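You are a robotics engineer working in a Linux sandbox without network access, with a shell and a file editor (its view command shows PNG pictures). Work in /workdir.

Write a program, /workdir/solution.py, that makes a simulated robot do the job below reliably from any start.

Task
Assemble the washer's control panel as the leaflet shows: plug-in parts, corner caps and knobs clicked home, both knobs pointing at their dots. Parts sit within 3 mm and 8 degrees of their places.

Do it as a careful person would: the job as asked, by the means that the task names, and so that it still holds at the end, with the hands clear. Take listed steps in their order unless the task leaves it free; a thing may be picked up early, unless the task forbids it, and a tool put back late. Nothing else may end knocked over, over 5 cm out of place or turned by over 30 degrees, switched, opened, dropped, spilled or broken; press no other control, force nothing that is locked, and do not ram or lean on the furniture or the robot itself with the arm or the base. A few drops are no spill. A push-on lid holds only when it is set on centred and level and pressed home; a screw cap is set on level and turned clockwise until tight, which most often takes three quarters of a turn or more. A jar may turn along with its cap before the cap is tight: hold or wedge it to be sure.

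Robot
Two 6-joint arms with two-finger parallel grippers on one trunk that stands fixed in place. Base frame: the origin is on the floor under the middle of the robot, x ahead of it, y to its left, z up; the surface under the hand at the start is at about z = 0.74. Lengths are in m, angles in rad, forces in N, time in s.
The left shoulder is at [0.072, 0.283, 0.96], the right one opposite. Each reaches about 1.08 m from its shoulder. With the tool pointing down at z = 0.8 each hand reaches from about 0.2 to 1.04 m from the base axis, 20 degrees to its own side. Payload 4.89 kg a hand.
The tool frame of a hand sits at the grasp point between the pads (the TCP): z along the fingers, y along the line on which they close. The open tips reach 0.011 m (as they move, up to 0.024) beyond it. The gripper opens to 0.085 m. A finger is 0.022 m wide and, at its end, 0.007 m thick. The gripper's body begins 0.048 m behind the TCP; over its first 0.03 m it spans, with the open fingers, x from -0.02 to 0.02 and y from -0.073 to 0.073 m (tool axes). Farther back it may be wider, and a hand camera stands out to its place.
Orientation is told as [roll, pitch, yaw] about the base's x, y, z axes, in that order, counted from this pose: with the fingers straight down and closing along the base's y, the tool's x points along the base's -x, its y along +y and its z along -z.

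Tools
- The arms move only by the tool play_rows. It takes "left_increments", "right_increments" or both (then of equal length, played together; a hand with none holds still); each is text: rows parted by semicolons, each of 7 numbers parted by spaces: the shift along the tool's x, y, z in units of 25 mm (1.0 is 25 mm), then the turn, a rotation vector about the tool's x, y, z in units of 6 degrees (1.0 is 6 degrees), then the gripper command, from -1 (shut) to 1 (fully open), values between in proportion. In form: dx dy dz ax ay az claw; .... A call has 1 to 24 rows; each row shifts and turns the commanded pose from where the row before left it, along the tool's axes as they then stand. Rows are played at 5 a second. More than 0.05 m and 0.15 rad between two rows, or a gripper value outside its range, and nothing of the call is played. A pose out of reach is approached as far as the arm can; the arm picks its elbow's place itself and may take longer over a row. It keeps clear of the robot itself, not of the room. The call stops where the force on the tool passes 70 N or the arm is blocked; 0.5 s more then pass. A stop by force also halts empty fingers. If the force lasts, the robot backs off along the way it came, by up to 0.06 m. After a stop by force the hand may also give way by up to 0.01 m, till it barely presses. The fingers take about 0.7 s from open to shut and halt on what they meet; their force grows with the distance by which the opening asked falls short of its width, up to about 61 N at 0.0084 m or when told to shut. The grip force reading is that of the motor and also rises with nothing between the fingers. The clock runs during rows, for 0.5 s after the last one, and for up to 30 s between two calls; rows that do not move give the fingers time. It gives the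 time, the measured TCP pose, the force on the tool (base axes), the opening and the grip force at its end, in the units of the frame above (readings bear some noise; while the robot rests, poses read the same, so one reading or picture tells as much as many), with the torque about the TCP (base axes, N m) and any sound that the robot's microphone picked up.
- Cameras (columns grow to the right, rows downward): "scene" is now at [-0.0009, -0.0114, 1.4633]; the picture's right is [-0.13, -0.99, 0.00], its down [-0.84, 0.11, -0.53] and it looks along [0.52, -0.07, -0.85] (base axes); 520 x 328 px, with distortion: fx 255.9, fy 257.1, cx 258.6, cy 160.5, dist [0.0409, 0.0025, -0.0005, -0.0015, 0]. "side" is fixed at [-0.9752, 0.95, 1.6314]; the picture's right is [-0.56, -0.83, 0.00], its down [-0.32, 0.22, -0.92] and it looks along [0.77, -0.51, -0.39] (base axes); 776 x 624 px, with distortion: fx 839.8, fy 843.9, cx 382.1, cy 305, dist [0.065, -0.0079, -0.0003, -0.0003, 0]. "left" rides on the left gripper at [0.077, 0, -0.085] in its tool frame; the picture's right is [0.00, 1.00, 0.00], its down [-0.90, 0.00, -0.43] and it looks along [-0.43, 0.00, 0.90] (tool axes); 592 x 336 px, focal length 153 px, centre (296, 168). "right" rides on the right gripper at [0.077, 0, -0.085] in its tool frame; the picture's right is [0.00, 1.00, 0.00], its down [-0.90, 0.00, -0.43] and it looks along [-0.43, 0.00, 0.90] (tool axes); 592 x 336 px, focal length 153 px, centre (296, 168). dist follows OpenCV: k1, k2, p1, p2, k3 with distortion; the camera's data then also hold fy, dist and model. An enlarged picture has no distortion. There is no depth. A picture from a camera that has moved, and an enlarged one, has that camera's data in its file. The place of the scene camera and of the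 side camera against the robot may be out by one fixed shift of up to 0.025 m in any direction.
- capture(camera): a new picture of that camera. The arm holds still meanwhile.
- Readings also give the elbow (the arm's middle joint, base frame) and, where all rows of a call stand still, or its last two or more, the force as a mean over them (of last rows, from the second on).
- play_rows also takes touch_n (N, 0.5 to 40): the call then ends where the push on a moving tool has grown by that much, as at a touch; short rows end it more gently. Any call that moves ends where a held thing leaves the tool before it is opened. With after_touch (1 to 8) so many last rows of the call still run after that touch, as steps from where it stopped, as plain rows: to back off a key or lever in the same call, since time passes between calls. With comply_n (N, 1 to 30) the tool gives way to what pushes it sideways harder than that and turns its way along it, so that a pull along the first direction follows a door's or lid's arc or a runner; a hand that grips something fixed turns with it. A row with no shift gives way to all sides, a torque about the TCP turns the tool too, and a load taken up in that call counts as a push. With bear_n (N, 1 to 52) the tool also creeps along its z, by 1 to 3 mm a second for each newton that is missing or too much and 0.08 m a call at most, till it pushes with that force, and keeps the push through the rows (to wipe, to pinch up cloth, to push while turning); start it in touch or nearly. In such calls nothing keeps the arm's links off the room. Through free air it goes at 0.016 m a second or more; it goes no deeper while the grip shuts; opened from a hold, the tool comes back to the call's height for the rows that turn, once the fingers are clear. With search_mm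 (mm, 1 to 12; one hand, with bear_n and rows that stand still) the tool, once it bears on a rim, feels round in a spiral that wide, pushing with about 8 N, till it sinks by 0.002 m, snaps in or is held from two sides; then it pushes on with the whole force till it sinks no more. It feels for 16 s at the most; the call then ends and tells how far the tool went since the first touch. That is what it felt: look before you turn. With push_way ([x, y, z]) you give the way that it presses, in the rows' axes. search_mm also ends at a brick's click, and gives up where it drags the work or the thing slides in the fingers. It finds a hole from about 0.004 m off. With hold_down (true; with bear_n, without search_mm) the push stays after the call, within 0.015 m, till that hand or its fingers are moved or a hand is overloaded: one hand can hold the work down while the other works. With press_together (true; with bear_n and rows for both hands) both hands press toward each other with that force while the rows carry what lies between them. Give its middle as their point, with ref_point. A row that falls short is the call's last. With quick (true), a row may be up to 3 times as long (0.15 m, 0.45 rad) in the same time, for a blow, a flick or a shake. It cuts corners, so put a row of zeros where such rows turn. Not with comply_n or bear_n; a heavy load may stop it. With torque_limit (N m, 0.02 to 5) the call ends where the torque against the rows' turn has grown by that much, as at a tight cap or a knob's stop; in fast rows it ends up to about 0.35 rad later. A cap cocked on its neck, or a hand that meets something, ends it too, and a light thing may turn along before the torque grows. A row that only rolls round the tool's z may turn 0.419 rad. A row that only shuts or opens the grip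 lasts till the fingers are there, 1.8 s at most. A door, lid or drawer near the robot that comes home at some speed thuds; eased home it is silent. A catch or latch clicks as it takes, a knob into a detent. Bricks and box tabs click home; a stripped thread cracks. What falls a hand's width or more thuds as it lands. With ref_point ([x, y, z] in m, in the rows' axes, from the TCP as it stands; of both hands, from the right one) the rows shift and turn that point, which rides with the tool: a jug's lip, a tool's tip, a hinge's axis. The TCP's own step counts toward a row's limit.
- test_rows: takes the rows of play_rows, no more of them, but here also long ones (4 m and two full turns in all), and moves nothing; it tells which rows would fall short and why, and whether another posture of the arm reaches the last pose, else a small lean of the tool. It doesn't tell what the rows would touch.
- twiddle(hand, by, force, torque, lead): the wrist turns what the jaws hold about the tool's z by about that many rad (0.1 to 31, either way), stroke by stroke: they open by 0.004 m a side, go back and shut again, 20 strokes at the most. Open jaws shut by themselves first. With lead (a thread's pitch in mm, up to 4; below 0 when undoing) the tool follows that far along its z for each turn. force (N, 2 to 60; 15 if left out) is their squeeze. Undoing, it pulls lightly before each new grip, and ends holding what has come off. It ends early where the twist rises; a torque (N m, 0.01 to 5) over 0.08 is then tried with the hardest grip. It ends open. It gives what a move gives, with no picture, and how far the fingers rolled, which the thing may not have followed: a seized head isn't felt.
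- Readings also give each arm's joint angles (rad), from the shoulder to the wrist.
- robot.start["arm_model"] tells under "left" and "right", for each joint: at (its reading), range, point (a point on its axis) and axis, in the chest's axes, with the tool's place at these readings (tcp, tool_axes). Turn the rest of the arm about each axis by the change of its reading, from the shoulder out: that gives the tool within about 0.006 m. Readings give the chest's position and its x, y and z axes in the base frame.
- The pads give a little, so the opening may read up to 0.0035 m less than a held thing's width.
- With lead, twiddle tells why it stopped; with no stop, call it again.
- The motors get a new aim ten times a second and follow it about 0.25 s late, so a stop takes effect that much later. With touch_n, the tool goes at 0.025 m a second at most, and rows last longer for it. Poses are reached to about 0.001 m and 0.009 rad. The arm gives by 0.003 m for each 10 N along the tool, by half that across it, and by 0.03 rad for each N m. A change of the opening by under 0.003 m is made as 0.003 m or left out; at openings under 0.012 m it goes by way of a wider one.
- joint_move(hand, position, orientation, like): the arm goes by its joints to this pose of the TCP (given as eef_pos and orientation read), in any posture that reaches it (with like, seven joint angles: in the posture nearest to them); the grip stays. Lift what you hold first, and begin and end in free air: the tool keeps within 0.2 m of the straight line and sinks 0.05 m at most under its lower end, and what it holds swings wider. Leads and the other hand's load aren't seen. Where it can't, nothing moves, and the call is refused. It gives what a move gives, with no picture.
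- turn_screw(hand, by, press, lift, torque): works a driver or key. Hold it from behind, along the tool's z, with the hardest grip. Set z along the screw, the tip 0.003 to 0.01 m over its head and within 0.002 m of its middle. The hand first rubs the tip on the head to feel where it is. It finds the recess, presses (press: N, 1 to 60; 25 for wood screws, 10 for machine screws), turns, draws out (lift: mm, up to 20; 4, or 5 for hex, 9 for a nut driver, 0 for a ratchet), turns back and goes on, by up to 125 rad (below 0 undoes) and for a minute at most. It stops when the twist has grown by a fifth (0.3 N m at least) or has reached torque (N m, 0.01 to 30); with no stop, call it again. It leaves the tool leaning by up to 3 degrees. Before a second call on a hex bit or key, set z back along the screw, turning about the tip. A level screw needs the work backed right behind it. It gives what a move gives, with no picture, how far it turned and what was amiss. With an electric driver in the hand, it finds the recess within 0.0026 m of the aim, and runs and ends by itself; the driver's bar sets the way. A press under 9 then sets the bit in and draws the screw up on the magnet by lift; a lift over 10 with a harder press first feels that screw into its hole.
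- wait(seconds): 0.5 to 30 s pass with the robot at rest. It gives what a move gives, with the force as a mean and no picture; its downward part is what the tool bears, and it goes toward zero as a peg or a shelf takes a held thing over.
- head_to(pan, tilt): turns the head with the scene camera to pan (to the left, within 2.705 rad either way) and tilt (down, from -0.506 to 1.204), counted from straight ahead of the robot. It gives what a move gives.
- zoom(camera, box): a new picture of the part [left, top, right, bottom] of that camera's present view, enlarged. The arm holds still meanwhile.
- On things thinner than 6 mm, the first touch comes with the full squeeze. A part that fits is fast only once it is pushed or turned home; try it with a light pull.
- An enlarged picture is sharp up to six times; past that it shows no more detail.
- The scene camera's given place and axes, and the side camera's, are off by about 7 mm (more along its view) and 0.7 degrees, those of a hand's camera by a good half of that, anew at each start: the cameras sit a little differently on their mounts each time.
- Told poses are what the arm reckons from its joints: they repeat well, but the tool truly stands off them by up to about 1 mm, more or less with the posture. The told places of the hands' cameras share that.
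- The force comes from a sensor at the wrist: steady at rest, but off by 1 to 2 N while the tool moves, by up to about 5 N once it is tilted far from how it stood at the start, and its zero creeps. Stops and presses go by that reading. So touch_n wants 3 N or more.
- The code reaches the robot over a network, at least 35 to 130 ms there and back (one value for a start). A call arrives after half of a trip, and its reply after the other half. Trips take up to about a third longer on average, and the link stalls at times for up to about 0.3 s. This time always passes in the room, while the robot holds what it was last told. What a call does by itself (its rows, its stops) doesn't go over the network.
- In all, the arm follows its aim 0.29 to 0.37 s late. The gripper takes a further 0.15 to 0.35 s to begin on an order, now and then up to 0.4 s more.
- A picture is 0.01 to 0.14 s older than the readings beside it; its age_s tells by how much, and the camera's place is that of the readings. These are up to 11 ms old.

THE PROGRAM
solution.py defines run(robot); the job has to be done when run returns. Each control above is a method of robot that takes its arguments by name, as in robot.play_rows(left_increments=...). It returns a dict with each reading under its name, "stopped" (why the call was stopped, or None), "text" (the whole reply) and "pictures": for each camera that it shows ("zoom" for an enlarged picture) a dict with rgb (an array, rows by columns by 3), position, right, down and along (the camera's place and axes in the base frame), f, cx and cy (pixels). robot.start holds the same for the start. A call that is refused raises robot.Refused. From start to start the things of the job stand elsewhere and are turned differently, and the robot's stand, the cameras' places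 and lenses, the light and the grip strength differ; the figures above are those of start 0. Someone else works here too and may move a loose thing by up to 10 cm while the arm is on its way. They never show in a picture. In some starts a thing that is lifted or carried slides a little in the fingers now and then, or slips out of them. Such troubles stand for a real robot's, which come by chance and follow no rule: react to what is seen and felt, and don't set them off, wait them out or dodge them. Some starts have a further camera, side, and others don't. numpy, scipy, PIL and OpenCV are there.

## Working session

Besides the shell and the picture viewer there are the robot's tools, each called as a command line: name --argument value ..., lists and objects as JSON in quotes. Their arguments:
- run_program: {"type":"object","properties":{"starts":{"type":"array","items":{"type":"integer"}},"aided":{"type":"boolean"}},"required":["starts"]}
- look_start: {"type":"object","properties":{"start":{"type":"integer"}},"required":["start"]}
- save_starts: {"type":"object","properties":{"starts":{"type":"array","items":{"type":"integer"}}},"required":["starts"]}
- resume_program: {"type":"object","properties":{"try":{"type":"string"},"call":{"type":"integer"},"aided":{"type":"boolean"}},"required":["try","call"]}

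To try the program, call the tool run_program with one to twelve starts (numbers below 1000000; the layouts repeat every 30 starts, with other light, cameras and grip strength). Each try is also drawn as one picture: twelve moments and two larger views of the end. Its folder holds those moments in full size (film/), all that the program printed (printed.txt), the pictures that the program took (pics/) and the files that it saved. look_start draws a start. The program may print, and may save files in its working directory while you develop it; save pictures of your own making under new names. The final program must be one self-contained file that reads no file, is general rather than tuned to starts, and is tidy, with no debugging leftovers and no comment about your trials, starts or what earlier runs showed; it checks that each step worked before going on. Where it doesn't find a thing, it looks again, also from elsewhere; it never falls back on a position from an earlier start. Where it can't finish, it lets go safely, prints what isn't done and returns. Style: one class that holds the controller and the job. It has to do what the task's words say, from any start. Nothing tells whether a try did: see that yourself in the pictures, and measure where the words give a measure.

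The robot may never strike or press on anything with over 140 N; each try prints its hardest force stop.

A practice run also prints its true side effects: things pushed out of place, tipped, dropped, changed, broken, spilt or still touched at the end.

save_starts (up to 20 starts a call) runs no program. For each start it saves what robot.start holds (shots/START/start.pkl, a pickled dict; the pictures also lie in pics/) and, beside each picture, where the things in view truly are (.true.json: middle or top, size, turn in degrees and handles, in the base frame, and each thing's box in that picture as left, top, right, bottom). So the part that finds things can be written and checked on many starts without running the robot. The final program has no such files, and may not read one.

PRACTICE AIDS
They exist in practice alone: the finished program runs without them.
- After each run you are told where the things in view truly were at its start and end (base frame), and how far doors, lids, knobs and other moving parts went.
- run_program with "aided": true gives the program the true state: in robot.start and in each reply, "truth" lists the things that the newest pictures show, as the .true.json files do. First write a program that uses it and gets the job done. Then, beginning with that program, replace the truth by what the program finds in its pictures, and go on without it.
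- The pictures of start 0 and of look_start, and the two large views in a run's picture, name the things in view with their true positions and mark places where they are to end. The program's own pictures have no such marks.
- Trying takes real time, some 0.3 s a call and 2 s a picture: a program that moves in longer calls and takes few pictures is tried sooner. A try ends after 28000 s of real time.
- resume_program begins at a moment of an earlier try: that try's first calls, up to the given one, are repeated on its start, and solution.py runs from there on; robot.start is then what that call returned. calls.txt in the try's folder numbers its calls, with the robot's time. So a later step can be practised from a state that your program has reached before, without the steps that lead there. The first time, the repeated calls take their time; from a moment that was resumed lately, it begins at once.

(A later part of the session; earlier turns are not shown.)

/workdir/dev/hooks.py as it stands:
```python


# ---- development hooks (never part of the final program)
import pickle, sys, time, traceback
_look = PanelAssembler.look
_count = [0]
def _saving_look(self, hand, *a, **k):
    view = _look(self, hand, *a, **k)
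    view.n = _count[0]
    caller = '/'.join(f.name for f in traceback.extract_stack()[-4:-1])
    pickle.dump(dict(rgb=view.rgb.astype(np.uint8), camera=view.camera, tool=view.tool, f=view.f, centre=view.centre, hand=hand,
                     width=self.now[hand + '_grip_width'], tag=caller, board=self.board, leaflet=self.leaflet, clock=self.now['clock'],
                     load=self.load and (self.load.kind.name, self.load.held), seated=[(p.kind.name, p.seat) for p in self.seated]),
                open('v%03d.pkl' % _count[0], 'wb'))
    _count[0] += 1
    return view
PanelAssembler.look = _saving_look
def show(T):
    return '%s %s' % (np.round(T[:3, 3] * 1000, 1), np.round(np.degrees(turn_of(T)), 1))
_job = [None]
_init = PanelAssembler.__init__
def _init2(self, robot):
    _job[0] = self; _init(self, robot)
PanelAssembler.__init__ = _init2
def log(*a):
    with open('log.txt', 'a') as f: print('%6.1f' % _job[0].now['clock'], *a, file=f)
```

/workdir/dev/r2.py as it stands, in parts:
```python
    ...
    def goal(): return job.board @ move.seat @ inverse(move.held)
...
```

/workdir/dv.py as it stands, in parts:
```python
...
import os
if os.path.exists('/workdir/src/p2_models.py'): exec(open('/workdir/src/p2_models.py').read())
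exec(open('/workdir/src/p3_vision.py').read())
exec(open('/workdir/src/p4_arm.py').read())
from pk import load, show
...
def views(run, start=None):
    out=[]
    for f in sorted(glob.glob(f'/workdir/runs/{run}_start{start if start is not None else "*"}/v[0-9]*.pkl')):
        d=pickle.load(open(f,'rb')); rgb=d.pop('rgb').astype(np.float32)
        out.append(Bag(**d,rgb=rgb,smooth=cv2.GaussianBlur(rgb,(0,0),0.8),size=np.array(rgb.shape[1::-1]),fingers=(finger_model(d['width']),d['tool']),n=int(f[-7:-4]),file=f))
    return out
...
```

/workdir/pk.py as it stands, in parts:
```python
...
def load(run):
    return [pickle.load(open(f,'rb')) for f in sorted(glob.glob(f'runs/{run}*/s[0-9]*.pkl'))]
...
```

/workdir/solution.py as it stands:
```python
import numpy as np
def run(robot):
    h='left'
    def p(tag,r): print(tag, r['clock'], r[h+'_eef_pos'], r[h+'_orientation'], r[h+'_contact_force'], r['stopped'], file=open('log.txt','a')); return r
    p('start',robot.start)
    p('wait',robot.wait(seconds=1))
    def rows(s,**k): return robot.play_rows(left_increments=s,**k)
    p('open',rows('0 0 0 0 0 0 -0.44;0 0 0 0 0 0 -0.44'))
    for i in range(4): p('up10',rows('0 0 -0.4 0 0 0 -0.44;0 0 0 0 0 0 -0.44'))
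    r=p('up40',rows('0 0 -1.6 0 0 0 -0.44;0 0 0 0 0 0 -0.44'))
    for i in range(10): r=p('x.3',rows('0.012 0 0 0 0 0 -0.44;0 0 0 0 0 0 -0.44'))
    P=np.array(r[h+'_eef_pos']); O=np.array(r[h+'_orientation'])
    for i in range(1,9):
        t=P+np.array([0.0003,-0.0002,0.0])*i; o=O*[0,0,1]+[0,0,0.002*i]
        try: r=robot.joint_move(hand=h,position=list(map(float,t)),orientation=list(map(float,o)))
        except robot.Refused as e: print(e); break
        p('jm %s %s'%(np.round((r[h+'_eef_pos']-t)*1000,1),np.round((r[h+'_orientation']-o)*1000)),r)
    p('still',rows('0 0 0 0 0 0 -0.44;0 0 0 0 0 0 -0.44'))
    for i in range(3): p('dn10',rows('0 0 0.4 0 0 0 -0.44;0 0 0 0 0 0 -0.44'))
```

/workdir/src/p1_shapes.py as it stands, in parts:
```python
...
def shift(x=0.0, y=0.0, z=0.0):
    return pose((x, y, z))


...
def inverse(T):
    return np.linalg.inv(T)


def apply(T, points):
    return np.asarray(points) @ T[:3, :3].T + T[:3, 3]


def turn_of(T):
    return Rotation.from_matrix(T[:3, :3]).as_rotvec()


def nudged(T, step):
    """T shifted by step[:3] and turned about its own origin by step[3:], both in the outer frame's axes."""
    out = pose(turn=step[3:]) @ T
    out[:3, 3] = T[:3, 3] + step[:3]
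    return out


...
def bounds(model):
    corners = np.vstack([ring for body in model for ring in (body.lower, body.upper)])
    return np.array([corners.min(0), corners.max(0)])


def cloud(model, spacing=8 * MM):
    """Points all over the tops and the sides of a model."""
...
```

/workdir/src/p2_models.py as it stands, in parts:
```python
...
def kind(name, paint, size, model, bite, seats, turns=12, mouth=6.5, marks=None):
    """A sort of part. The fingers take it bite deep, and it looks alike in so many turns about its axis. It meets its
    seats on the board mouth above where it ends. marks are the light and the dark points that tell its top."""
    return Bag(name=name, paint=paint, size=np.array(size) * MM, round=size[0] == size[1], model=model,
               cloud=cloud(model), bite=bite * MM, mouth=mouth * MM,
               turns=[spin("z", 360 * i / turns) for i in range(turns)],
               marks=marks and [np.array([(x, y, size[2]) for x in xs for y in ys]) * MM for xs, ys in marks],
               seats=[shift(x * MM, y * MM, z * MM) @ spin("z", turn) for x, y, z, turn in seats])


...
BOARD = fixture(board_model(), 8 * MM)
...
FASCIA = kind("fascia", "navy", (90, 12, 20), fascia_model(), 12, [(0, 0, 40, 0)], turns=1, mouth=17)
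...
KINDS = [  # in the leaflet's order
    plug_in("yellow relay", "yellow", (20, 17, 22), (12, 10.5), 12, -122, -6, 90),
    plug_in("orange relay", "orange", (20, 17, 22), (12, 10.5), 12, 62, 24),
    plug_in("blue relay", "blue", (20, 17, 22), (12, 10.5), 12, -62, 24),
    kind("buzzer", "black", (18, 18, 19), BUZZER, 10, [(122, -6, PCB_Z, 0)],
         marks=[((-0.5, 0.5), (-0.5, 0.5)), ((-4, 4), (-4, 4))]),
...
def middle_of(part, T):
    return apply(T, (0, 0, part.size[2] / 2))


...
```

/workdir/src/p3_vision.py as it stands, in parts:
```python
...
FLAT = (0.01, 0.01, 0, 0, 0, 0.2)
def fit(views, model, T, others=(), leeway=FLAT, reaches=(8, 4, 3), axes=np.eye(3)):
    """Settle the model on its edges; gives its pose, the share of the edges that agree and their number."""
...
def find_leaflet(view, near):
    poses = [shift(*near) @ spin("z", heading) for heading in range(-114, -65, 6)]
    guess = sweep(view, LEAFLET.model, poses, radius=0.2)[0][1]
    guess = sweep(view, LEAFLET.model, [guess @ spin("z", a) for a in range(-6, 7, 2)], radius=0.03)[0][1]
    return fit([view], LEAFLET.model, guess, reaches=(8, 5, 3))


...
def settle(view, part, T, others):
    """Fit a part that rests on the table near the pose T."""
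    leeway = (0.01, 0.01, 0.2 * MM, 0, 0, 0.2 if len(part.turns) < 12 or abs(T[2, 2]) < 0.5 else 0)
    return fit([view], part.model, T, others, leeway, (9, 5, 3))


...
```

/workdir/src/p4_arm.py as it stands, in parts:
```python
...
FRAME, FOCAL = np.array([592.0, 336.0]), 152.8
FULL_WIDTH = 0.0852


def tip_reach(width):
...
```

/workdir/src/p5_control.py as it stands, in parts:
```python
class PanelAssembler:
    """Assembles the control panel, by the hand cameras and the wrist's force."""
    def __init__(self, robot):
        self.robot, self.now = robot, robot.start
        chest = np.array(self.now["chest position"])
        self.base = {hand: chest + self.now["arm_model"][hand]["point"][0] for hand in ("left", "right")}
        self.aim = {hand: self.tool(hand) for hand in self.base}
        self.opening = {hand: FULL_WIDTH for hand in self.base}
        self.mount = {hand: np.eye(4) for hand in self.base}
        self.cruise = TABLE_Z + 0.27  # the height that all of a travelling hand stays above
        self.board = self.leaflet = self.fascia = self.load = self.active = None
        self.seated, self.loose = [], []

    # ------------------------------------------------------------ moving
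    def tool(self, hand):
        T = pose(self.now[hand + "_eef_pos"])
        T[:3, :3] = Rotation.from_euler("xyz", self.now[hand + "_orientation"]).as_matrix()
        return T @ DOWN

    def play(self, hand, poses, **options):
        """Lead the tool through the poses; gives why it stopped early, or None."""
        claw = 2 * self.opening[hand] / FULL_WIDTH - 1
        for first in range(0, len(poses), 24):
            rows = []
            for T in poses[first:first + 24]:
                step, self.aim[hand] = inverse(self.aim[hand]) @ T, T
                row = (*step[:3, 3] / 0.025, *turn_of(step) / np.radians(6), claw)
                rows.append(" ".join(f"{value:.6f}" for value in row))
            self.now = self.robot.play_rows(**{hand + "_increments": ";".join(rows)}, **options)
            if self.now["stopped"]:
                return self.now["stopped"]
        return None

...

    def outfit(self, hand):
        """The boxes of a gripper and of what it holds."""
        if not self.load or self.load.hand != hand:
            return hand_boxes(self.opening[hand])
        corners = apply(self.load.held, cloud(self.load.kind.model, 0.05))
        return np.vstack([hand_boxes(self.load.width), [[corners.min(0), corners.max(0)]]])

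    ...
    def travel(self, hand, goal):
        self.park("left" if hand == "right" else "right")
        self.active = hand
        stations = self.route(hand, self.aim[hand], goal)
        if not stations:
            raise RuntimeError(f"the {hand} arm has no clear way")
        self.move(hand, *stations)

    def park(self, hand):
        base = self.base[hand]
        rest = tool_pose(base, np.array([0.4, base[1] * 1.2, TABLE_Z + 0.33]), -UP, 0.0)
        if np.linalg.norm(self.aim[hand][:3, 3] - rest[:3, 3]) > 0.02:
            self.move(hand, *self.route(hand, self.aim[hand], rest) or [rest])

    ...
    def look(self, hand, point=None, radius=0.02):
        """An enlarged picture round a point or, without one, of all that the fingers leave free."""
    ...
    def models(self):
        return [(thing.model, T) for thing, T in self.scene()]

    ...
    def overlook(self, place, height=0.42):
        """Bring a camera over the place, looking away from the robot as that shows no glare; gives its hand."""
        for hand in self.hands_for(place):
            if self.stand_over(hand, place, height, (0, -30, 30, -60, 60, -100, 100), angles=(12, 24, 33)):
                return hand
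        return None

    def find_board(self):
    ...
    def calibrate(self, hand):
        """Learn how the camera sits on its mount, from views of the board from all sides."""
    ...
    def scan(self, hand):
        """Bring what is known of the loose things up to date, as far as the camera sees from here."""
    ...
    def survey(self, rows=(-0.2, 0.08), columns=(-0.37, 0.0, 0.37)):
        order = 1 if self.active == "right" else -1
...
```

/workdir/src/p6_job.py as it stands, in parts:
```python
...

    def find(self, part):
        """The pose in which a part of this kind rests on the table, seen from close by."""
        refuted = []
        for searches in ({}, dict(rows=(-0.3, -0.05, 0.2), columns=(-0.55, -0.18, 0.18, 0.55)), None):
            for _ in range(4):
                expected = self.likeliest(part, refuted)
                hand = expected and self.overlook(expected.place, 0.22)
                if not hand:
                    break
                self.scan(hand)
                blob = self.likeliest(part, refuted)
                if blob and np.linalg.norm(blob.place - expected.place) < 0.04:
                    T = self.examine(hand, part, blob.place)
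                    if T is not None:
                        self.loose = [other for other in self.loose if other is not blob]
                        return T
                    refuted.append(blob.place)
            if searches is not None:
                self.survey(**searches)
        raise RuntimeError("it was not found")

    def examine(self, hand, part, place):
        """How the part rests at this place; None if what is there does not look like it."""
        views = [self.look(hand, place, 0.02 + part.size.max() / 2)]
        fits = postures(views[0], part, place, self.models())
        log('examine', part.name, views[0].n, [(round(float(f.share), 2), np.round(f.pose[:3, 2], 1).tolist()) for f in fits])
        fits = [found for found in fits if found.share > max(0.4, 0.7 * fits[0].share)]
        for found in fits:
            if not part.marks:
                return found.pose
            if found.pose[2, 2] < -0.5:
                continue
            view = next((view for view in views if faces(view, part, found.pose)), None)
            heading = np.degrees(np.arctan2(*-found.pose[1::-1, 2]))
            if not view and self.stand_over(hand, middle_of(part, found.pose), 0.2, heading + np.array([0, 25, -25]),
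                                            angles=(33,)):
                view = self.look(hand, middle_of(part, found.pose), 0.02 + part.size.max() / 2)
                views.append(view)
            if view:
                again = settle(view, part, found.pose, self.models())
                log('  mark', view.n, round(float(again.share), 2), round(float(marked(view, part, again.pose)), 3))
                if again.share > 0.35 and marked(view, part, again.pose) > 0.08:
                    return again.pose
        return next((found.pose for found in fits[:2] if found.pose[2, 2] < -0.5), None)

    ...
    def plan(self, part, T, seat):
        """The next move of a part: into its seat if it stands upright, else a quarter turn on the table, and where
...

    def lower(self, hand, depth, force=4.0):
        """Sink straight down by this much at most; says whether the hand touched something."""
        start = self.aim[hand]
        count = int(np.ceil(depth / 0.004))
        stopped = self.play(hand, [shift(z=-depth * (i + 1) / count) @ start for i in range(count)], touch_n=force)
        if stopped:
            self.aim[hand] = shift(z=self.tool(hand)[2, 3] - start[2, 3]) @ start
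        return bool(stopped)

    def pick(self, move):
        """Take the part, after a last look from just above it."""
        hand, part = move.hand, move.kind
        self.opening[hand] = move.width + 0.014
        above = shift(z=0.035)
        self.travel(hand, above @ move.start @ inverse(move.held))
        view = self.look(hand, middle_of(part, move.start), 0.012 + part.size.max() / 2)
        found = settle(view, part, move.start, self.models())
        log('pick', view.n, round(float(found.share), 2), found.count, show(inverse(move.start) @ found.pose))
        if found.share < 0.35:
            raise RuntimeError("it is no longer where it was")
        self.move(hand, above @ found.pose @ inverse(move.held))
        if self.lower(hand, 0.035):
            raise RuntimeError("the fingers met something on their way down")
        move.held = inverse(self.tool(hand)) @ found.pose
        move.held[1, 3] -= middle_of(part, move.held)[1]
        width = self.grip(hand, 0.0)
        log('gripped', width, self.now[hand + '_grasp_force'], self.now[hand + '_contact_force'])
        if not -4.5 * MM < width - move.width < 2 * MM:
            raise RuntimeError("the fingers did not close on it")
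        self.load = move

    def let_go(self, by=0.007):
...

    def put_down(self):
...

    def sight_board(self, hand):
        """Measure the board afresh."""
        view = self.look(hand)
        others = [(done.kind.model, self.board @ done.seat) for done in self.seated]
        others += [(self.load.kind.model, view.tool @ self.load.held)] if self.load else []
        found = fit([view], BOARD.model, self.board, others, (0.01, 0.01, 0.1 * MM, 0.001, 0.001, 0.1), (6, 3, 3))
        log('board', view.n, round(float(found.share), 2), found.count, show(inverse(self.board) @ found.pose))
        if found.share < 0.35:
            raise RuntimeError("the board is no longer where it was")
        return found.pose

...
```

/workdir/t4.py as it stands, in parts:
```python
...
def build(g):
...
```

```bash
cd /workdir
python3 - <<'E'
s=open('/workdir/src/p3_vision.py').read()
s=s.replace("leeway = (0.01, 0.01, 0.2 * MM, 0, 0, 0.2 if","leeway = (0.01, 0.01, 0, 0, 0, 0.2 if")
open('/workdir/src/p3_vision.py','w').write(s)

s=open('/workdir/src/p5_control.py').read()
s=s.replace('''    def outfit(self, hand):''','''    def trim(self, hand, goal, held=np.eye(4)):
        """Bring what is held to the goal as nearly as the arm's smallest steps allow."""
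        steps = np.repeat([MM, np.radians(0.5)], 3)
        for _ in range(3):
            T = self.tool(hand) @ held
            error = np.r_[goal[:3, 3] - T[:3, 3], turn_of(goal @ inverse(T))] / steps
            if (np.abs(error) < (0.58, 0.58, 0.9, 0.9, 0.9, 0.65)).all():
                return
            if self.play(hand, [nudged(self.aim[hand], error.round() * steps)] * 2):
                raise RuntimeError(f"the {hand} arm was stopped ({self.now['stopped']})")

    def lower(self, hand, depth, force=4.0, stride=4 * MM):
        """Sink straight down by this much at most, until the push has grown by force; says whether it has."""
        start, count = self.aim[hand], int(np.ceil(depth / stride))
        stopped = self.play(hand, [shift(z=-depth * (i + 1) / count) @ start for i in range(count)], touch_n=force)
        if stopped:
            self.aim[hand] = shift(z=self.tool(hand)[2, 3] - start[2, 3]) @ start
        return bool(stopped)

    def outfit(self, hand):''')
s=s.replace('''            if self.now["stopped"]:
                return''','''            self.clicked |= "snap" in self.now.get("heard", "")
            if self.now.get('heard') or self.now['stopped']: log('    ~', self.now.get('heard'), (self.now['stopped'] or '')[:110].replace('the force on the tool changed by as much as was asked; the commanded pose now li', 'TOUCH'))
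            if self.now["stopped"]:
                return''')
s=s.replace("        self.seated, self.loose = [], []\n","        self.seated, self.loose, self.clicked = [], [], False\n")
s=s.replace("corners = apply(self.load.held, cloud(self.load.kind.model, 0.05))","corners = apply(self.load.held, self.load.kind.cloud)")
open('/workdir/src/p5_control.py','w').write(s)

s=open('/workdir/src/p6_job.py').read()
s=s.replace("for f in fits])","for f in fits[:4]])")
s=s.replace('''    def find(self, part):
        """The pose in which a part of this kind rests on the table, seen from close by."""
        refuted = []
''','''    def find_fascia(self):
        for searches in ({}, WIDE_SEARCH, None):
            hand = self.fascia is not None and self.overlook(self.fascia[:3, 3], 0.34)
            self.fascia = None
            if hand:
                self.scan(hand)
            if self.fascia is not None:
                T, self.fascia = self.fascia, None
                return T
            if searches is not None:
                self.survey(**searches)
        raise RuntimeError("it was not found")

    def find(self, part):
        """The pose in which a part of this kind rests on the table, seen from close by."""
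        if part is FASCIA:
            return self.find_fascia()
        refuted = []
''')
s=s.replace("({}, dict(rows=(-0.3, -0.05, 0.2), columns=(-0.55, -0.18, 0.18, 0.55)), None)","({}, WIDE_SEARCH, None)")
i=s.index('    def lower(self'); j=s.index('    def pick(self')
s=s[:i]+s[j:]
s=s.replace('''        self.move(hand, above @ found.pose @ inverse(move.held))
''','''        self.move(hand, above @ found.pose @ inverse(move.held))
        self.trim(hand, above @ found.pose, move.held)
''')
s=s.replace("view = self.look(hand, middle_of(part, move.start), 0.012 + part.size.max() / 2)","view = self.look(hand, middle_of(part, move.start), 0.012 + part.radius)")
i=s.index('    def sight_board(')
s=s[:i]+'''    def sight_board(self, view):
        """Measure the board afresh."""
        others = [(done.kind.model, self.board @ done.seat) for done in self.seated]
        others += [(self.load.kind.model, view.tool @ self.load.held)] if self.load else []
        found = fit([view], BOARD.model, self.board, others, FLAT, (8, 4, 3))
        log('board', view.n, round(float(found.share), 2), found.count, show(inverse(self.board) @ found.pose))
        if found.share < 0.3:
            raise RuntimeError("the board is no longer where it was")
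        self.board = found.pose

    def sight_load(self, view):
        """Measure how the part sits in the fingers."""
        move, part = self.load, self.load.kind
        twist = 0.03 if len(part.turns) < 12 else 0.0
        found = fit([view], part.model, view.tool @ move.held, self.models(),
                    (0.003, 0.001, 0, 0.005, 0.02, twist), (12, 6, 3), view.tool[:3, :3])
        free = fit([view], part.model, found.pose, self.models(), (0.003, 0.001, 0.01, 0.005, 0.02, twist), (3, 3), view.tool[:3, :3])
        log('load', view.n, round(float(found.share), 2), found.count, show(inverse(move.held) @ inverse(view.tool) @ found.pose), 'free z %.2f %.1f' % (free.share, (free.pose - found.pose)[2, 3] * 1000))
        move.held = inverse(view.tool) @ found.pose

    def insert(self):
        """Bring the part over its seat, line it up by sight and press it home."""
        move = self.load
        hand, part = move.hand, move.kind

        def over(height):
            return shift(z=height) @ self.board @ move.seat

        def height():
            return (self.tool(hand) @ move.held - over(0))[2, 3]

        high = max(self.cruise - over(0)[2, 3], part.mouth + 0.02)
        aside = 1.7 * max(self.outfit(hand)[-1, 1, 0] - 0.016, 0.0)
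        self.travel(hand, over(high) @ inverse(move.held) @ shift(-aside))
        self.sight_load(self.look(hand, middle_of(part, self.tool(hand) @ move.held), part.radius + 0.008))
        self.sight_board(self.look(hand, over(0)[:3, 3], max(part.radius, 0.07)))
        if aside:
            self.move(hand, over(high) @ inverse(move.held))
        for attempt in range(4):
            hover = part.mouth + 0.008
            self.move(hand, over(hover) @ inverse(move.held))
            view = self.look(hand, over(hover / 2)[:3, 3], part.radius + 0.02)
            self.sight_load(view)
            if part is not FASCIA:
                self.sight_board(view)
            self.trim(hand, over(hover), move.held)
            log('hover', show(inverse(over(0)) @ self.tool(hand) @ move.held))
            self.clicked = False
            for force, stride in ((4, 3), (12, 2), (22, 2), (32, 2), (40, 4)):
                self.lower(hand, height() + 0.003 + force * 0.6 * MM, force, stride * MM)
                log('  push', force, show(inverse(over(0)) @ self.tool(hand) @ move.held), self.now[hand + '_contact_force'], self.now[hand + '_grip_width'])
                if self.clicked or (part is FASCIA and height() < 1.5 * MM):
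                    self.let_go()
                    self.move(hand, shift(z=0.04) @ self.aim[hand])
                    self.seated.append(Bag(kind=part, seat=move.seat))
                    view = self.look(hand, over(0)[:3, 3], part.radius + 0.025)
                    self.sight_board(view)
                    found = fit([view], part.model, over(0), self.models()[:-1], (0.001, 0.001, 0.005, 0.02, 0.02, 0.05))
                    log('seen', view.n, found.share, show(inverse(over(0)) @ found.pose))
                    return
                if force >= 12 and height() > part.mouth - 2.5 * MM:
                    break
        raise RuntimeError("it would not go home")
'''
open('/workdir/src/p6_job.py','w').write(s)
s=open('/workdir/src/p2_models.py').read()
s=s.replace("cloud=cloud(model), bite=bite * MM, mouth=mouth * MM,","cloud=cloud(model), radius=np.ptp(bounds(model), axis=0).max() / 2, bite=bite * MM, mouth=mouth * MM,")
open('/workdir/src/p2_models.py','w').write(s)
s=open('/workdir/src/p4_arm.py').read()
s=s.replace("FULL_WIDTH = 0.0852\n","FULL_WIDTH = 0.0852\nWIDE_SEARCH = dict(rows=(-0.3, -0.05, 0.2), columns=(-0.55, -0.18, 0.18, 0.55))\n")
open('/workdir/src/p4_arm.py','w').write(s)
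E
cat > dev/r3.py <<'E'
def run(robot):
    job = PanelAssembler(robot)
    job.find_board(); job.find_leaflet()
    for hand in ('right', 'left'):
        job.calibrate(hand); log(hand, 'board', show(job.board), 'mount', show(job.mount[hand]))
    job.survey()
    log('fascia', show(job.fascia), 'leaflet', show(job.leaflet))
    for part in KINDS:
        for seat in part.seats:
            for attempt in range(4):
                try:
                    T = job.find(part)
                    t = time.time(); move = job.plan(part, T, seat)
                    log('PLAN', part.name, move.hand, show(T), '->', show(move.goal), 'score %.1f' % (move.score * 1000), 'w', move.width, 'cpu %.1f' % (time.time() - t))
                    job.pick(move)
                    if move.seat is None: job.put_down()
                    else: job.insert(); break
                except RuntimeError as e:
                    log('TROUBLE', e); print(e)
                    if job.load: return
                    job.move(job.active, shift(z=0.05) @ job.aim[job.active])
    job.park(job.active)
E
./build.sh dev/r3.py
```

```text
1192 solution.py
```

run_program --starts '[0]'

```text
start 0: the program ran to its end; ended at 156 s after 82 calls; force stops 0; side effects: cp relay2 is still touched; picture: runs/011_start0/film.png
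truly, at the start (base frame, m): control board middle [0.504, -0.045, 0.768], turned -91.0 degrees; power button middle [0.594, -0.268, 0.756], turned -103.0 degrees; programme button middle [0.602, 0.034, 0.756], turned -78.0 degrees; programme button middle [0.578, -0.373, 0.756], turned -45.0 degrees; programme button middle [0.62, -0.2, 0.756], turned -17.0 degrees; programme button middle [0.527, -0.422, 0.756], turned 124.0 degrees; start button middle [0.427, -0.331, 0.756], turned -76.0 degrees; panel fascia middle [0.341, -0.045, 0.75], turned -95.0 degrees; motor relay middle [0.61, 0.086, 0.748], turned 37.0 degrees; pump relay middle [0.471, 0.145, 0.748], turned -48.0 degrees; valve relay middle [0.294, 0.195, 0.748], turned -111.0 degrees; fuse carrier middle [0.582, 0.283, 0.745], turned -140.0 degrees; display module middle [0.582, 0.216, 0.752], turned 115.0 degrees; round buzzer middle [0.673, 0.228, 0.749], turned -39.0 degrees; corner cap middle [0.651, 0.023, 0.748], turned 37.0 degrees; corner cap middle [0.495, 0.195, 0.748], turned 87.0 degrees
truly, at the end (base frame, m): control board middle [0.504, -0.043, 0.773], turned -91.0 degrees; power button middle [0.594, -0.268, 0.756], turned -103.0 degrees; programme button middle [0.602, 0.034, 0.756], turned -78.0 degrees; programme button middle [0.578, -0.373, 0.756], turned -45.0 degrees; programme button middle [0.62, -0.2, 0.756], turned -17.0 degrees; programme button middle [0.527, -0.422, 0.756], turned 124.0 degrees; start button middle [0.427, -0.331, 0.756], turned -76.0 degrees; panel fascia middle [0.341, -0.045, 0.75], turned -95.0 degrees; motor relay middle [0.61, 0.086, 0.748], turned 37.0 degrees; pump relay middle [0.471, 0.145, 0.748], turned -48.0 degrees; valve relay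 middle [0.5, 0.079, 0.776], turned -90.0 degrees; fuse carrier middle [0.582, 0.283, 0.745], turned -140.0 degrees; display module middle [0.582, 0.216, 0.752], turned 115.0 degrees; round buzzer middle [0.673, 0.228, 0.749], turned -39.0 degrees; corner cap middle [0.651, 0.023, 0.748], turned 37.0 degrees; corner cap middle [0.495, 0.195, 0.748], turned 87.0 degrees
the board is no longer where it was
```

```bash
cd /workdir && cat runs/011_start0/log.txt | grep -v "~ None.*TOUCH" | sed 's/  */ /g' | cut -c1-150
```

```text
 25.3 right board [503.1 -44.2 740. ] [ -0. -0. -90.3] mount [-1.5 -1.2 -0.2] [-0.6 0. -0.5]
 59.4 left board [502.3 -43.9 740. ] [ -0. -0. -90.6] mount [-2.2 -0.9 7.1] [ 0.3 0. -0.1]
 100.9 fascia [342.5 -43.8 740. ] [ -0. -0. -94.] leaflet [ 707.7 -105.9 740. ] [ 0. 0. -88.5]
 106.5 examine yellow relay 19 [(0.89, [0.4, 0.9, 0.0]), (0.65, [-0.4, -0.9, 0.0]), (0.53, [0.4, 0.9, 0.0]), (0.53, [-0.4, -0.9, 0.0])]
 111.9 mark 20 0.98 0.268
 111.9 PLAN yellow relay left [288.8 186.1 748.5] [ 21.6 115.7 115.7] -> [292.8 196.4 740. ] [ -0. 0. 128.8] score 14.3 w 0.02 cpu 0.1
 119.5 pick 21 0.59 183 [0.3 0. 0.3] [0. 0.2 0. ]
 124.7 gripped 0.02 60.3 [-0.6, 1.3, 2.5]
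 131.2 put True [ 0.2 -0.5 1.6] [-0. -0.2 0.2] 0.02 [-1.0, 0.6, 0.3]
 136.4 examine yellow relay 23 [(0.99, [0.0, 0.0, 1.0]), (0.62, [0.6, -0.8, 0.0]), (0.52, [-0.6, 0.8, 0.0]), (0.52, [0.8, 0.6, 0.0])]
 136.4 mark 23 0.99 0.284
 136.4 PLAN yellow relay left [291.8 197.8 740. ] [ 0. 0. 129.3] -> [497.6 78.1 752.3] [ 0. 0. 179.4] score 10.0 w 0.017 cpu 0.1
 140.6 pick 24 0.9 250 [ 0.1 -0. 0. ] [ 0. 0. -0.1]
 146.8 gripped 0.0168 61.2 [0.4, 0.1, 0.5]
 149.7 load 25 0.87 245 [-0.8 0. -0. ] [-0. -0.3 0.5] free z 0.84 0.1
 149.7 board 26 0.79 1369 [0.3 0.6 0. ] [ 0. 0. -0.]
 151.1 load 27 0.9 200 [0. 0. 0.] [ 0.1 0.1 -0.2] free z 0.89 0.2
 151.1 board 27 0.65 591 [-0.3 0.4 0. ] [0. 0. 0.]
 152.3 hover [ 0.4 -0.2 14.2] [-0.4 0.1 0.3]
 153.8 push 4 [0. 0. 6.8] [-0.4 0.1 0.3] [0.5, -0.3, -0.9] 0.0168
 155.3 push 12 [0.2 0. 6. ] [-0.4 0.1 0.3] [-0.6, 0.0, 0.3] 0.0168
 156.4 load 28 0.69 222 [0.5 0.2 0. ] [ 0.5 -1.1 -0.4] free z 0.69 1.3
 156.4 board 28 0.12 573 [-0. -2.1 0. ] [ 0. 0. -1.1]
 156.4 TROUBLE the board is no longer where it was
```

```bash
cd /workdir && ls && wc -l src/*.py dev/*.py && cat build.sh
```

```text
ba0.py
blobs.pkl
build.sh
dev
devlib.py
dv.py
ex1.py
ex2.py
ex3.py
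ex4.py
geo.py
geo1.pkl
geo1.py
geo2.py
geo3.py
geo4.py
he0.npy
he0L.npy
mont.py
pics
pk.py
runs
shots
solution.py
src
start0
t1.py
t2.py
t3.py
t4.py
t5.py
t6.py
v
  104 src/p1_shapes.py
  107 src/p2_models.py
  319 src/p3_vision.py
  132 src/p4_arm.py
  234 src/p5_control.py
  248 src/p6_job.py
   26 dev/hooks.py
   14 dev/r1.py
   50 dev/r2.py
   22 dev/r3.py
 1256 total
#!/bin/bash
# build.sh [devfile...]: without arguments the final program
cd /workdir
cat src/p[0-9]_*.py > solution.py
if [ $# -gt 0 ]; then cat dev/hooks.py "$@" >> solution.py; fi
python3 -c "import ast;ast.parse(open('/workdir/solution.py').read())" && wc -l solution.py
```

```bash
cd /workdir && cat src/p1_shapes.py src/p2_models.py
```

```text
from types import SimpleNamespace as Bag

import cv2
import numpy as np
from scipy.spatial import cKDTree
from scipy.spatial.transform import Rotation

MM = 1e-3
UP = np.array([0.0, 0.0, 1.0])
TABLE_Z = 0.74

# ---------------------------------------------------------------- poses (4 x 4 matrices)


def pose(at=(0, 0, 0), turn=(0, 0, 0)):
    T = np.eye(4)
    T[:3, :3] = cv2.Rodrigues(np.array(turn, float))[0]
    T[:3, 3] = at
    return T


def shift(x=0.0, y=0.0, z=0.0):
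    return pose((x, y, z))


def spin(axis, degrees):
    return pose(turn=np.eye(3)["xyz".index(axis)] * np.radians(degrees))


def inverse(T):
    return np.linalg.inv(T)


def apply(T, points):
    return np.asarray(points) @ T[:3, :3].T + T[:3, 3]


def turn_of(T):
    return Rotation.from_matrix(T[:3, :3]).as_rotvec()


def nudged(T, step):
    """T shifted by step[:3] and turned about its own origin by step[3:], both in the outer frame's axes."""
    out = pose(turn=step[3:]) @ T
    out[:3, 3] = T[:3, 3] + step[:3]
    return out


def unit(v):
    return v / (np.linalg.norm(v, axis=-1, keepdims=True) + 1e-12)


# ---------------------------------------------------------------- solids (sizes given in mm)

PAINT = {
    "table": (101, 75, 50), "cream": (185, 165, 100), "pcb": (35, 85, 42), "black": (42, 40, 37),
    "slate": (60, 57, 54), "yellow": (185, 150, 32), "orange": (190, 93, 31), "blue": (48, 80, 140),
    "red": (160, 42, 32), "green": (48, 100, 48), "white": (195, 188, 168), "grey": (112, 110, 104),
    "steel": (135, 130, 118), "navy": (58, 62, 98), "violet": (50, 55, 110), "finger": (36, 32, 28),
}


def solid(lower, upper, paint, holes=(), smooth=False):
    """A convex solid between two like polygons, less the solids in holes."""
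    lower, upper = lower * MM, upper * MM
    sides = unit(np.cross(np.roll(lower, -1, 0) - lower, upper - lower))
    normals = np.vstack([sides, -UP, UP])
    offsets = np.r_[(sides * lower).sum(1), -lower[0, 2], upper[0, 2]]
    corners = np.vstack([lower, upper])
    middle = corners.mean(0)
    return Bag(lower=lower, upper=upper, normals=normals, offsets=offsets, middle=middle, holes=holes, smooth=smooth,
               radius=np.linalg.norm(corners - middle, axis=1).max(), colour=np.array(PAINT[paint], float))


def block(x, y, z0, z1, size, paint, top=None, holes=()):
    square = np.array([[-1, -1], [1, -1], [1, 1], [-1, 1]]) / 2
    rings = [np.c_[square * s + (x, y), np.full(4, z)] for s, z in ((size, z0), (size if top is None else top, z1))]
    return solid(*rings, paint, holes)


def rod(x, y, z0, z1, width, paint, top=None, holes=()):
    angles = np.arange(24) * np.pi / 12
    circle = np.c_[np.cos(angles), np.sin(angles)] * 0.503
    rings = [np.c_[circle * w + (x, y), np.full(24, z)] for w, z in ((width, z0), (top or width, z1))]
    return solid(*rings, paint, holes, smooth=True)


def bounds(model):
    corners = np.vstack([ring for body in model for ring in (body.lower, body.upper)])
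    return np.array([corners.min(0), corners.max(0)])


def cloud(model, spacing=8 * MM):
    """Points all over the tops and the sides of a model."""
    points = []
    for body in model:
        counts = (np.ptp(bounds([body]), axis=0) / spacing).astype(int) + 2
        for level, ring in enumerate(np.linspace(body.upper, body.lower, counts[2])):
            if body.smooth:
                points += [ring[::2], ring.mean(0)] if level == 0 else [ring[::4]]
            else:
                grid = np.linspace(*np.linspace(ring[[0, 3]], ring[[1, 2]], counts[0]).transpose(1, 0, 2), counts[1])
                points += list(grid) if level == 0 else [grid[0], grid[-1], grid[:, 0], grid[:, -1]]
    return np.vstack(points)


# ---------------------------------------------------------------- the panel
# Each thing's origin is the middle of its foot. The board's x runs along it, its y towards the display.

CORNERS = [(x, y) for y in (38, -38) for x in (-136, 136)]
SWITCHES = [((i - 2.5) * 36, -30) for i in range(6)]
SHAFTS = [(-100, 22), (100, 22)]
PCB_Z = 12.3


def socket(x, y, size, paint):
    outer, inner = np.add(size, 5), np.add(size, 1)
    return [block(x, y, PCB_Z, 18.8, outer, paint, holes=[block(x, y, PCB_Z, 18.8, inner, paint)]),
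            block(x, y, PCB_Z, PCB_Z + 0.2, inner, "slate")]


def board_model():
    model = [block(0, 0, 0, 17, (300, 104), "cream", holes=[block(0, 0, 11, 17, (294, 98), "cream")]),
             block(0, 0, 11, PCB_Z, (282, 86), "pcb"),
             rod(122, -6, PCB_Z, 18.4, 23.6, "grey", holes=[rod(122, -6, PCB_Z, 18.4, 19.2, "grey")])]
    model += socket(-122, -6, (17, 20), "yellow") + socket(62, 24, (20, 17), "orange")
    model += socket(-62, 24, (20, 17), "blue") + socket(80, -4, (22, 11), "red") + socket(0, 28, (54, 24), "black")
    model += [rod(x, -5, PCB_Z, 20.6, 7.6, "violet") for x in (-40, 30, 42)]
    for x, y in CORNERS:
        model += [rod(x, y, 11, 40, 15, "cream"), rod(x, y, 40, 54.5, 7.6, "cream"),
                  rod(x, y, 54.5, 57, 7.6, "cream", 4.4)]
    for x, y in SHAFTS:
        model += [block(x, y, PCB_Z, 23.4, (16, 16), "steel"), rod(x, y, 23.4, 44.2, 11, "grey"),
                  rod(x, y, 44.2, 52, 6.4, "steel"), rod(x, y, 52, 55.5, 6.4, "steel", 4)]
    for (x, y), paint in zip(SWITCHES, ["red", *["white"] * 4, "green"]):
        model += [block(x, y, PCB_Z, 18, (12, 12), "black"), rod(x, y, 18, 31, 6, paint),
                  rod(x, y, 31, 33, 6, paint, 3.7)]
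    return model


def fascia_model():
    holes = [block(0, 28, 0, 4, (57, 27), "navy")]
    for places, width in ((CORNERS, 9), (SWITCHES, 18.4), (SHAFTS, 13.5)):
        holes += [rod(x, y, 0, 4, width, "navy") for x, y in places]
    return [block(0, 0, 0, 4, (300, 104), "navy", holes=holes), block(0, 0, 4, 18.2, (89.6, 12), "cream"),
            block(0, 0, 18.2, 20, (89.6, 12), "cream", (86, 8.4)),
            *[rod(x, 44.5, 4, 4.1, 5.6, "white") for x, _ in SHAFTS]]


def kind(name, paint, size, model, bite, seats, turns=12, mouth=6.5, marks=None):
    """A sort of part. The fingers take it bite deep, and it looks alike in so many turns about its axis. It meets its
    seats on the board mouth above where it ends. marks are the light and the dark points that tell its top."""
    return Bag(name=name, paint=paint, size=np.array(size) * MM, round=size[0] == size[1], model=model,
               cloud=cloud(model), radius=np.ptp(bounds(model), axis=0).max() / 2, bite=bite * MM, mouth=mouth * MM,
               turns=[spin("z", 360 * i / turns) for i in range(turns)],
               marks=marks and [np.array([(x, y, size[2]) for x in xs for y in ys]) * MM for xs, ys in marks],
               seats=[shift(x * MM, y * MM, z * MM) @ spin("z", turn) for x, y, z, turn in seats])


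def plug_in(name, paint, size, label, bite, x, y, turn=0):
    foot, height = np.array(size[:2]), size[2]
    model = [block(0, 0, 0, 2, foot - 2.4, paint, foot), block(0, 0, 2, height, foot, paint)]
    if label:
        model.append(block(0, 0, height, height + 0.1, label, "white"))
        marks = [((-4, -2, 0, 2, 4), (-1.5, 0, 1.5)), ((-8.3, 8.3), (-1.5, 0, 1.5))]
    else:
        marks = [((-19, -11, -4, 4, 11, 19), (-4, -3, 3, 4)), ((-15, -7.5, 0, 7.5, 15), (-4, -3, 3, 4))]
    return kind(name, paint, size, model, bite, [(x, y, PCB_Z, turn)], turns=2, marks=marks)


def button(name, paint, places):
    model = [rod(0, 0, 0, 3, 21, paint), rod(0, 0, 3, 31, 16, paint), rod(0, 0, 31, 33, 16, paint, 12.5)]
    return kind(name, paint, (16, 16, 33), model, 14, [(x, y, 18, 0) for x, y in places], mouth=15)


def fixture(model, spacing):
    return Bag(model=model, cloud=cloud(model, spacing))


BOARD = fixture(board_model(), 8 * MM)
LEAFLET = fixture([block(0, 140, 0, 255, (421, 280), "white", (421, 2))], 15 * MM)
BACKDROP = cloud([block(0, 0, 0, 600, (1, 1800), "white")], 40 * MM)
FASCIA = kind("fascia", "navy", (90, 12, 20), fascia_model(), 12, [(0, 0, 40, 0)], turns=1, mouth=17)
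BUZZER = [rod(0, 0, 0, 17.8, 18, "black"), rod(0, 0, 17.8, 19, 18, "black", 16.3), rod(0, 0, 19, 19.1, 4, "grey")]
CAP = [rod(0, 0, 0, 14, 16, "grey"), rod(0, 0, 14, 16, 16, "grey", 12.7)]
KNOB = [rod(0, 0, 0, 16, 31, "white"), rod(0, 0, 16, 18, 31, "white", 27), block(0, 7.8, 18, 18.1, (2.7, 11.7), "red")]
KINDS = [  # in the leaflet's order
    plug_in("yellow relay", "yellow", (20, 17, 22), (12, 10.5), 12, -122, -6, 90),
    plug_in("orange relay", "orange", (20, 17, 22), (12, 10.5), 12, 62, 24),
    plug_in("blue relay", "blue", (20, 17, 22), (12, 10.5), 12, -62, 24),
    kind("buzzer", "black", (18, 18, 19), BUZZER, 10, [(122, -6, PCB_Z, 0)],
         marks=[((-0.5, 0.5), (-0.5, 0.5)), ((-4, 4), (-4, 4))]),
    plug_in("fuse", "red", (22, 11, 22), (13.2, 6.6), 12, 80, -4),
    plug_in("display", "black", (54, 24, 31), None, 16, 0, 28),
    button("red button", "red", SWITCHES[:1]),
    button("white button", "white", SWITCHES[1:5]),
    button("green button", "green", SWITCHES[5:]),
    FASCIA,
    kind("corner cap", "grey", (16, 16, 16), CAP, 11, [(x, y, 44, 0) for x, y in CORNERS], mouth=13),
    kind("knob", "white", (31, 31, 18), KNOB, 13, [(x, y, 44.2, 0) for x, y in SHAFTS], turns=1, mouth=11.3),
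]


def middle_of(part, T):
    return apply(T, (0, 0, part.size[2] / 2))


def resting(part, T, spot):
    """The part turned as T is, lying on the table with its middle over the spot."""
    T = shift(*(np.r_[spot[:2], 0] - middle_of(part, T))) @ T
    return shift(z=TABLE_Z - apply(T, part.cloud)[:, 2].min()) @ T
```

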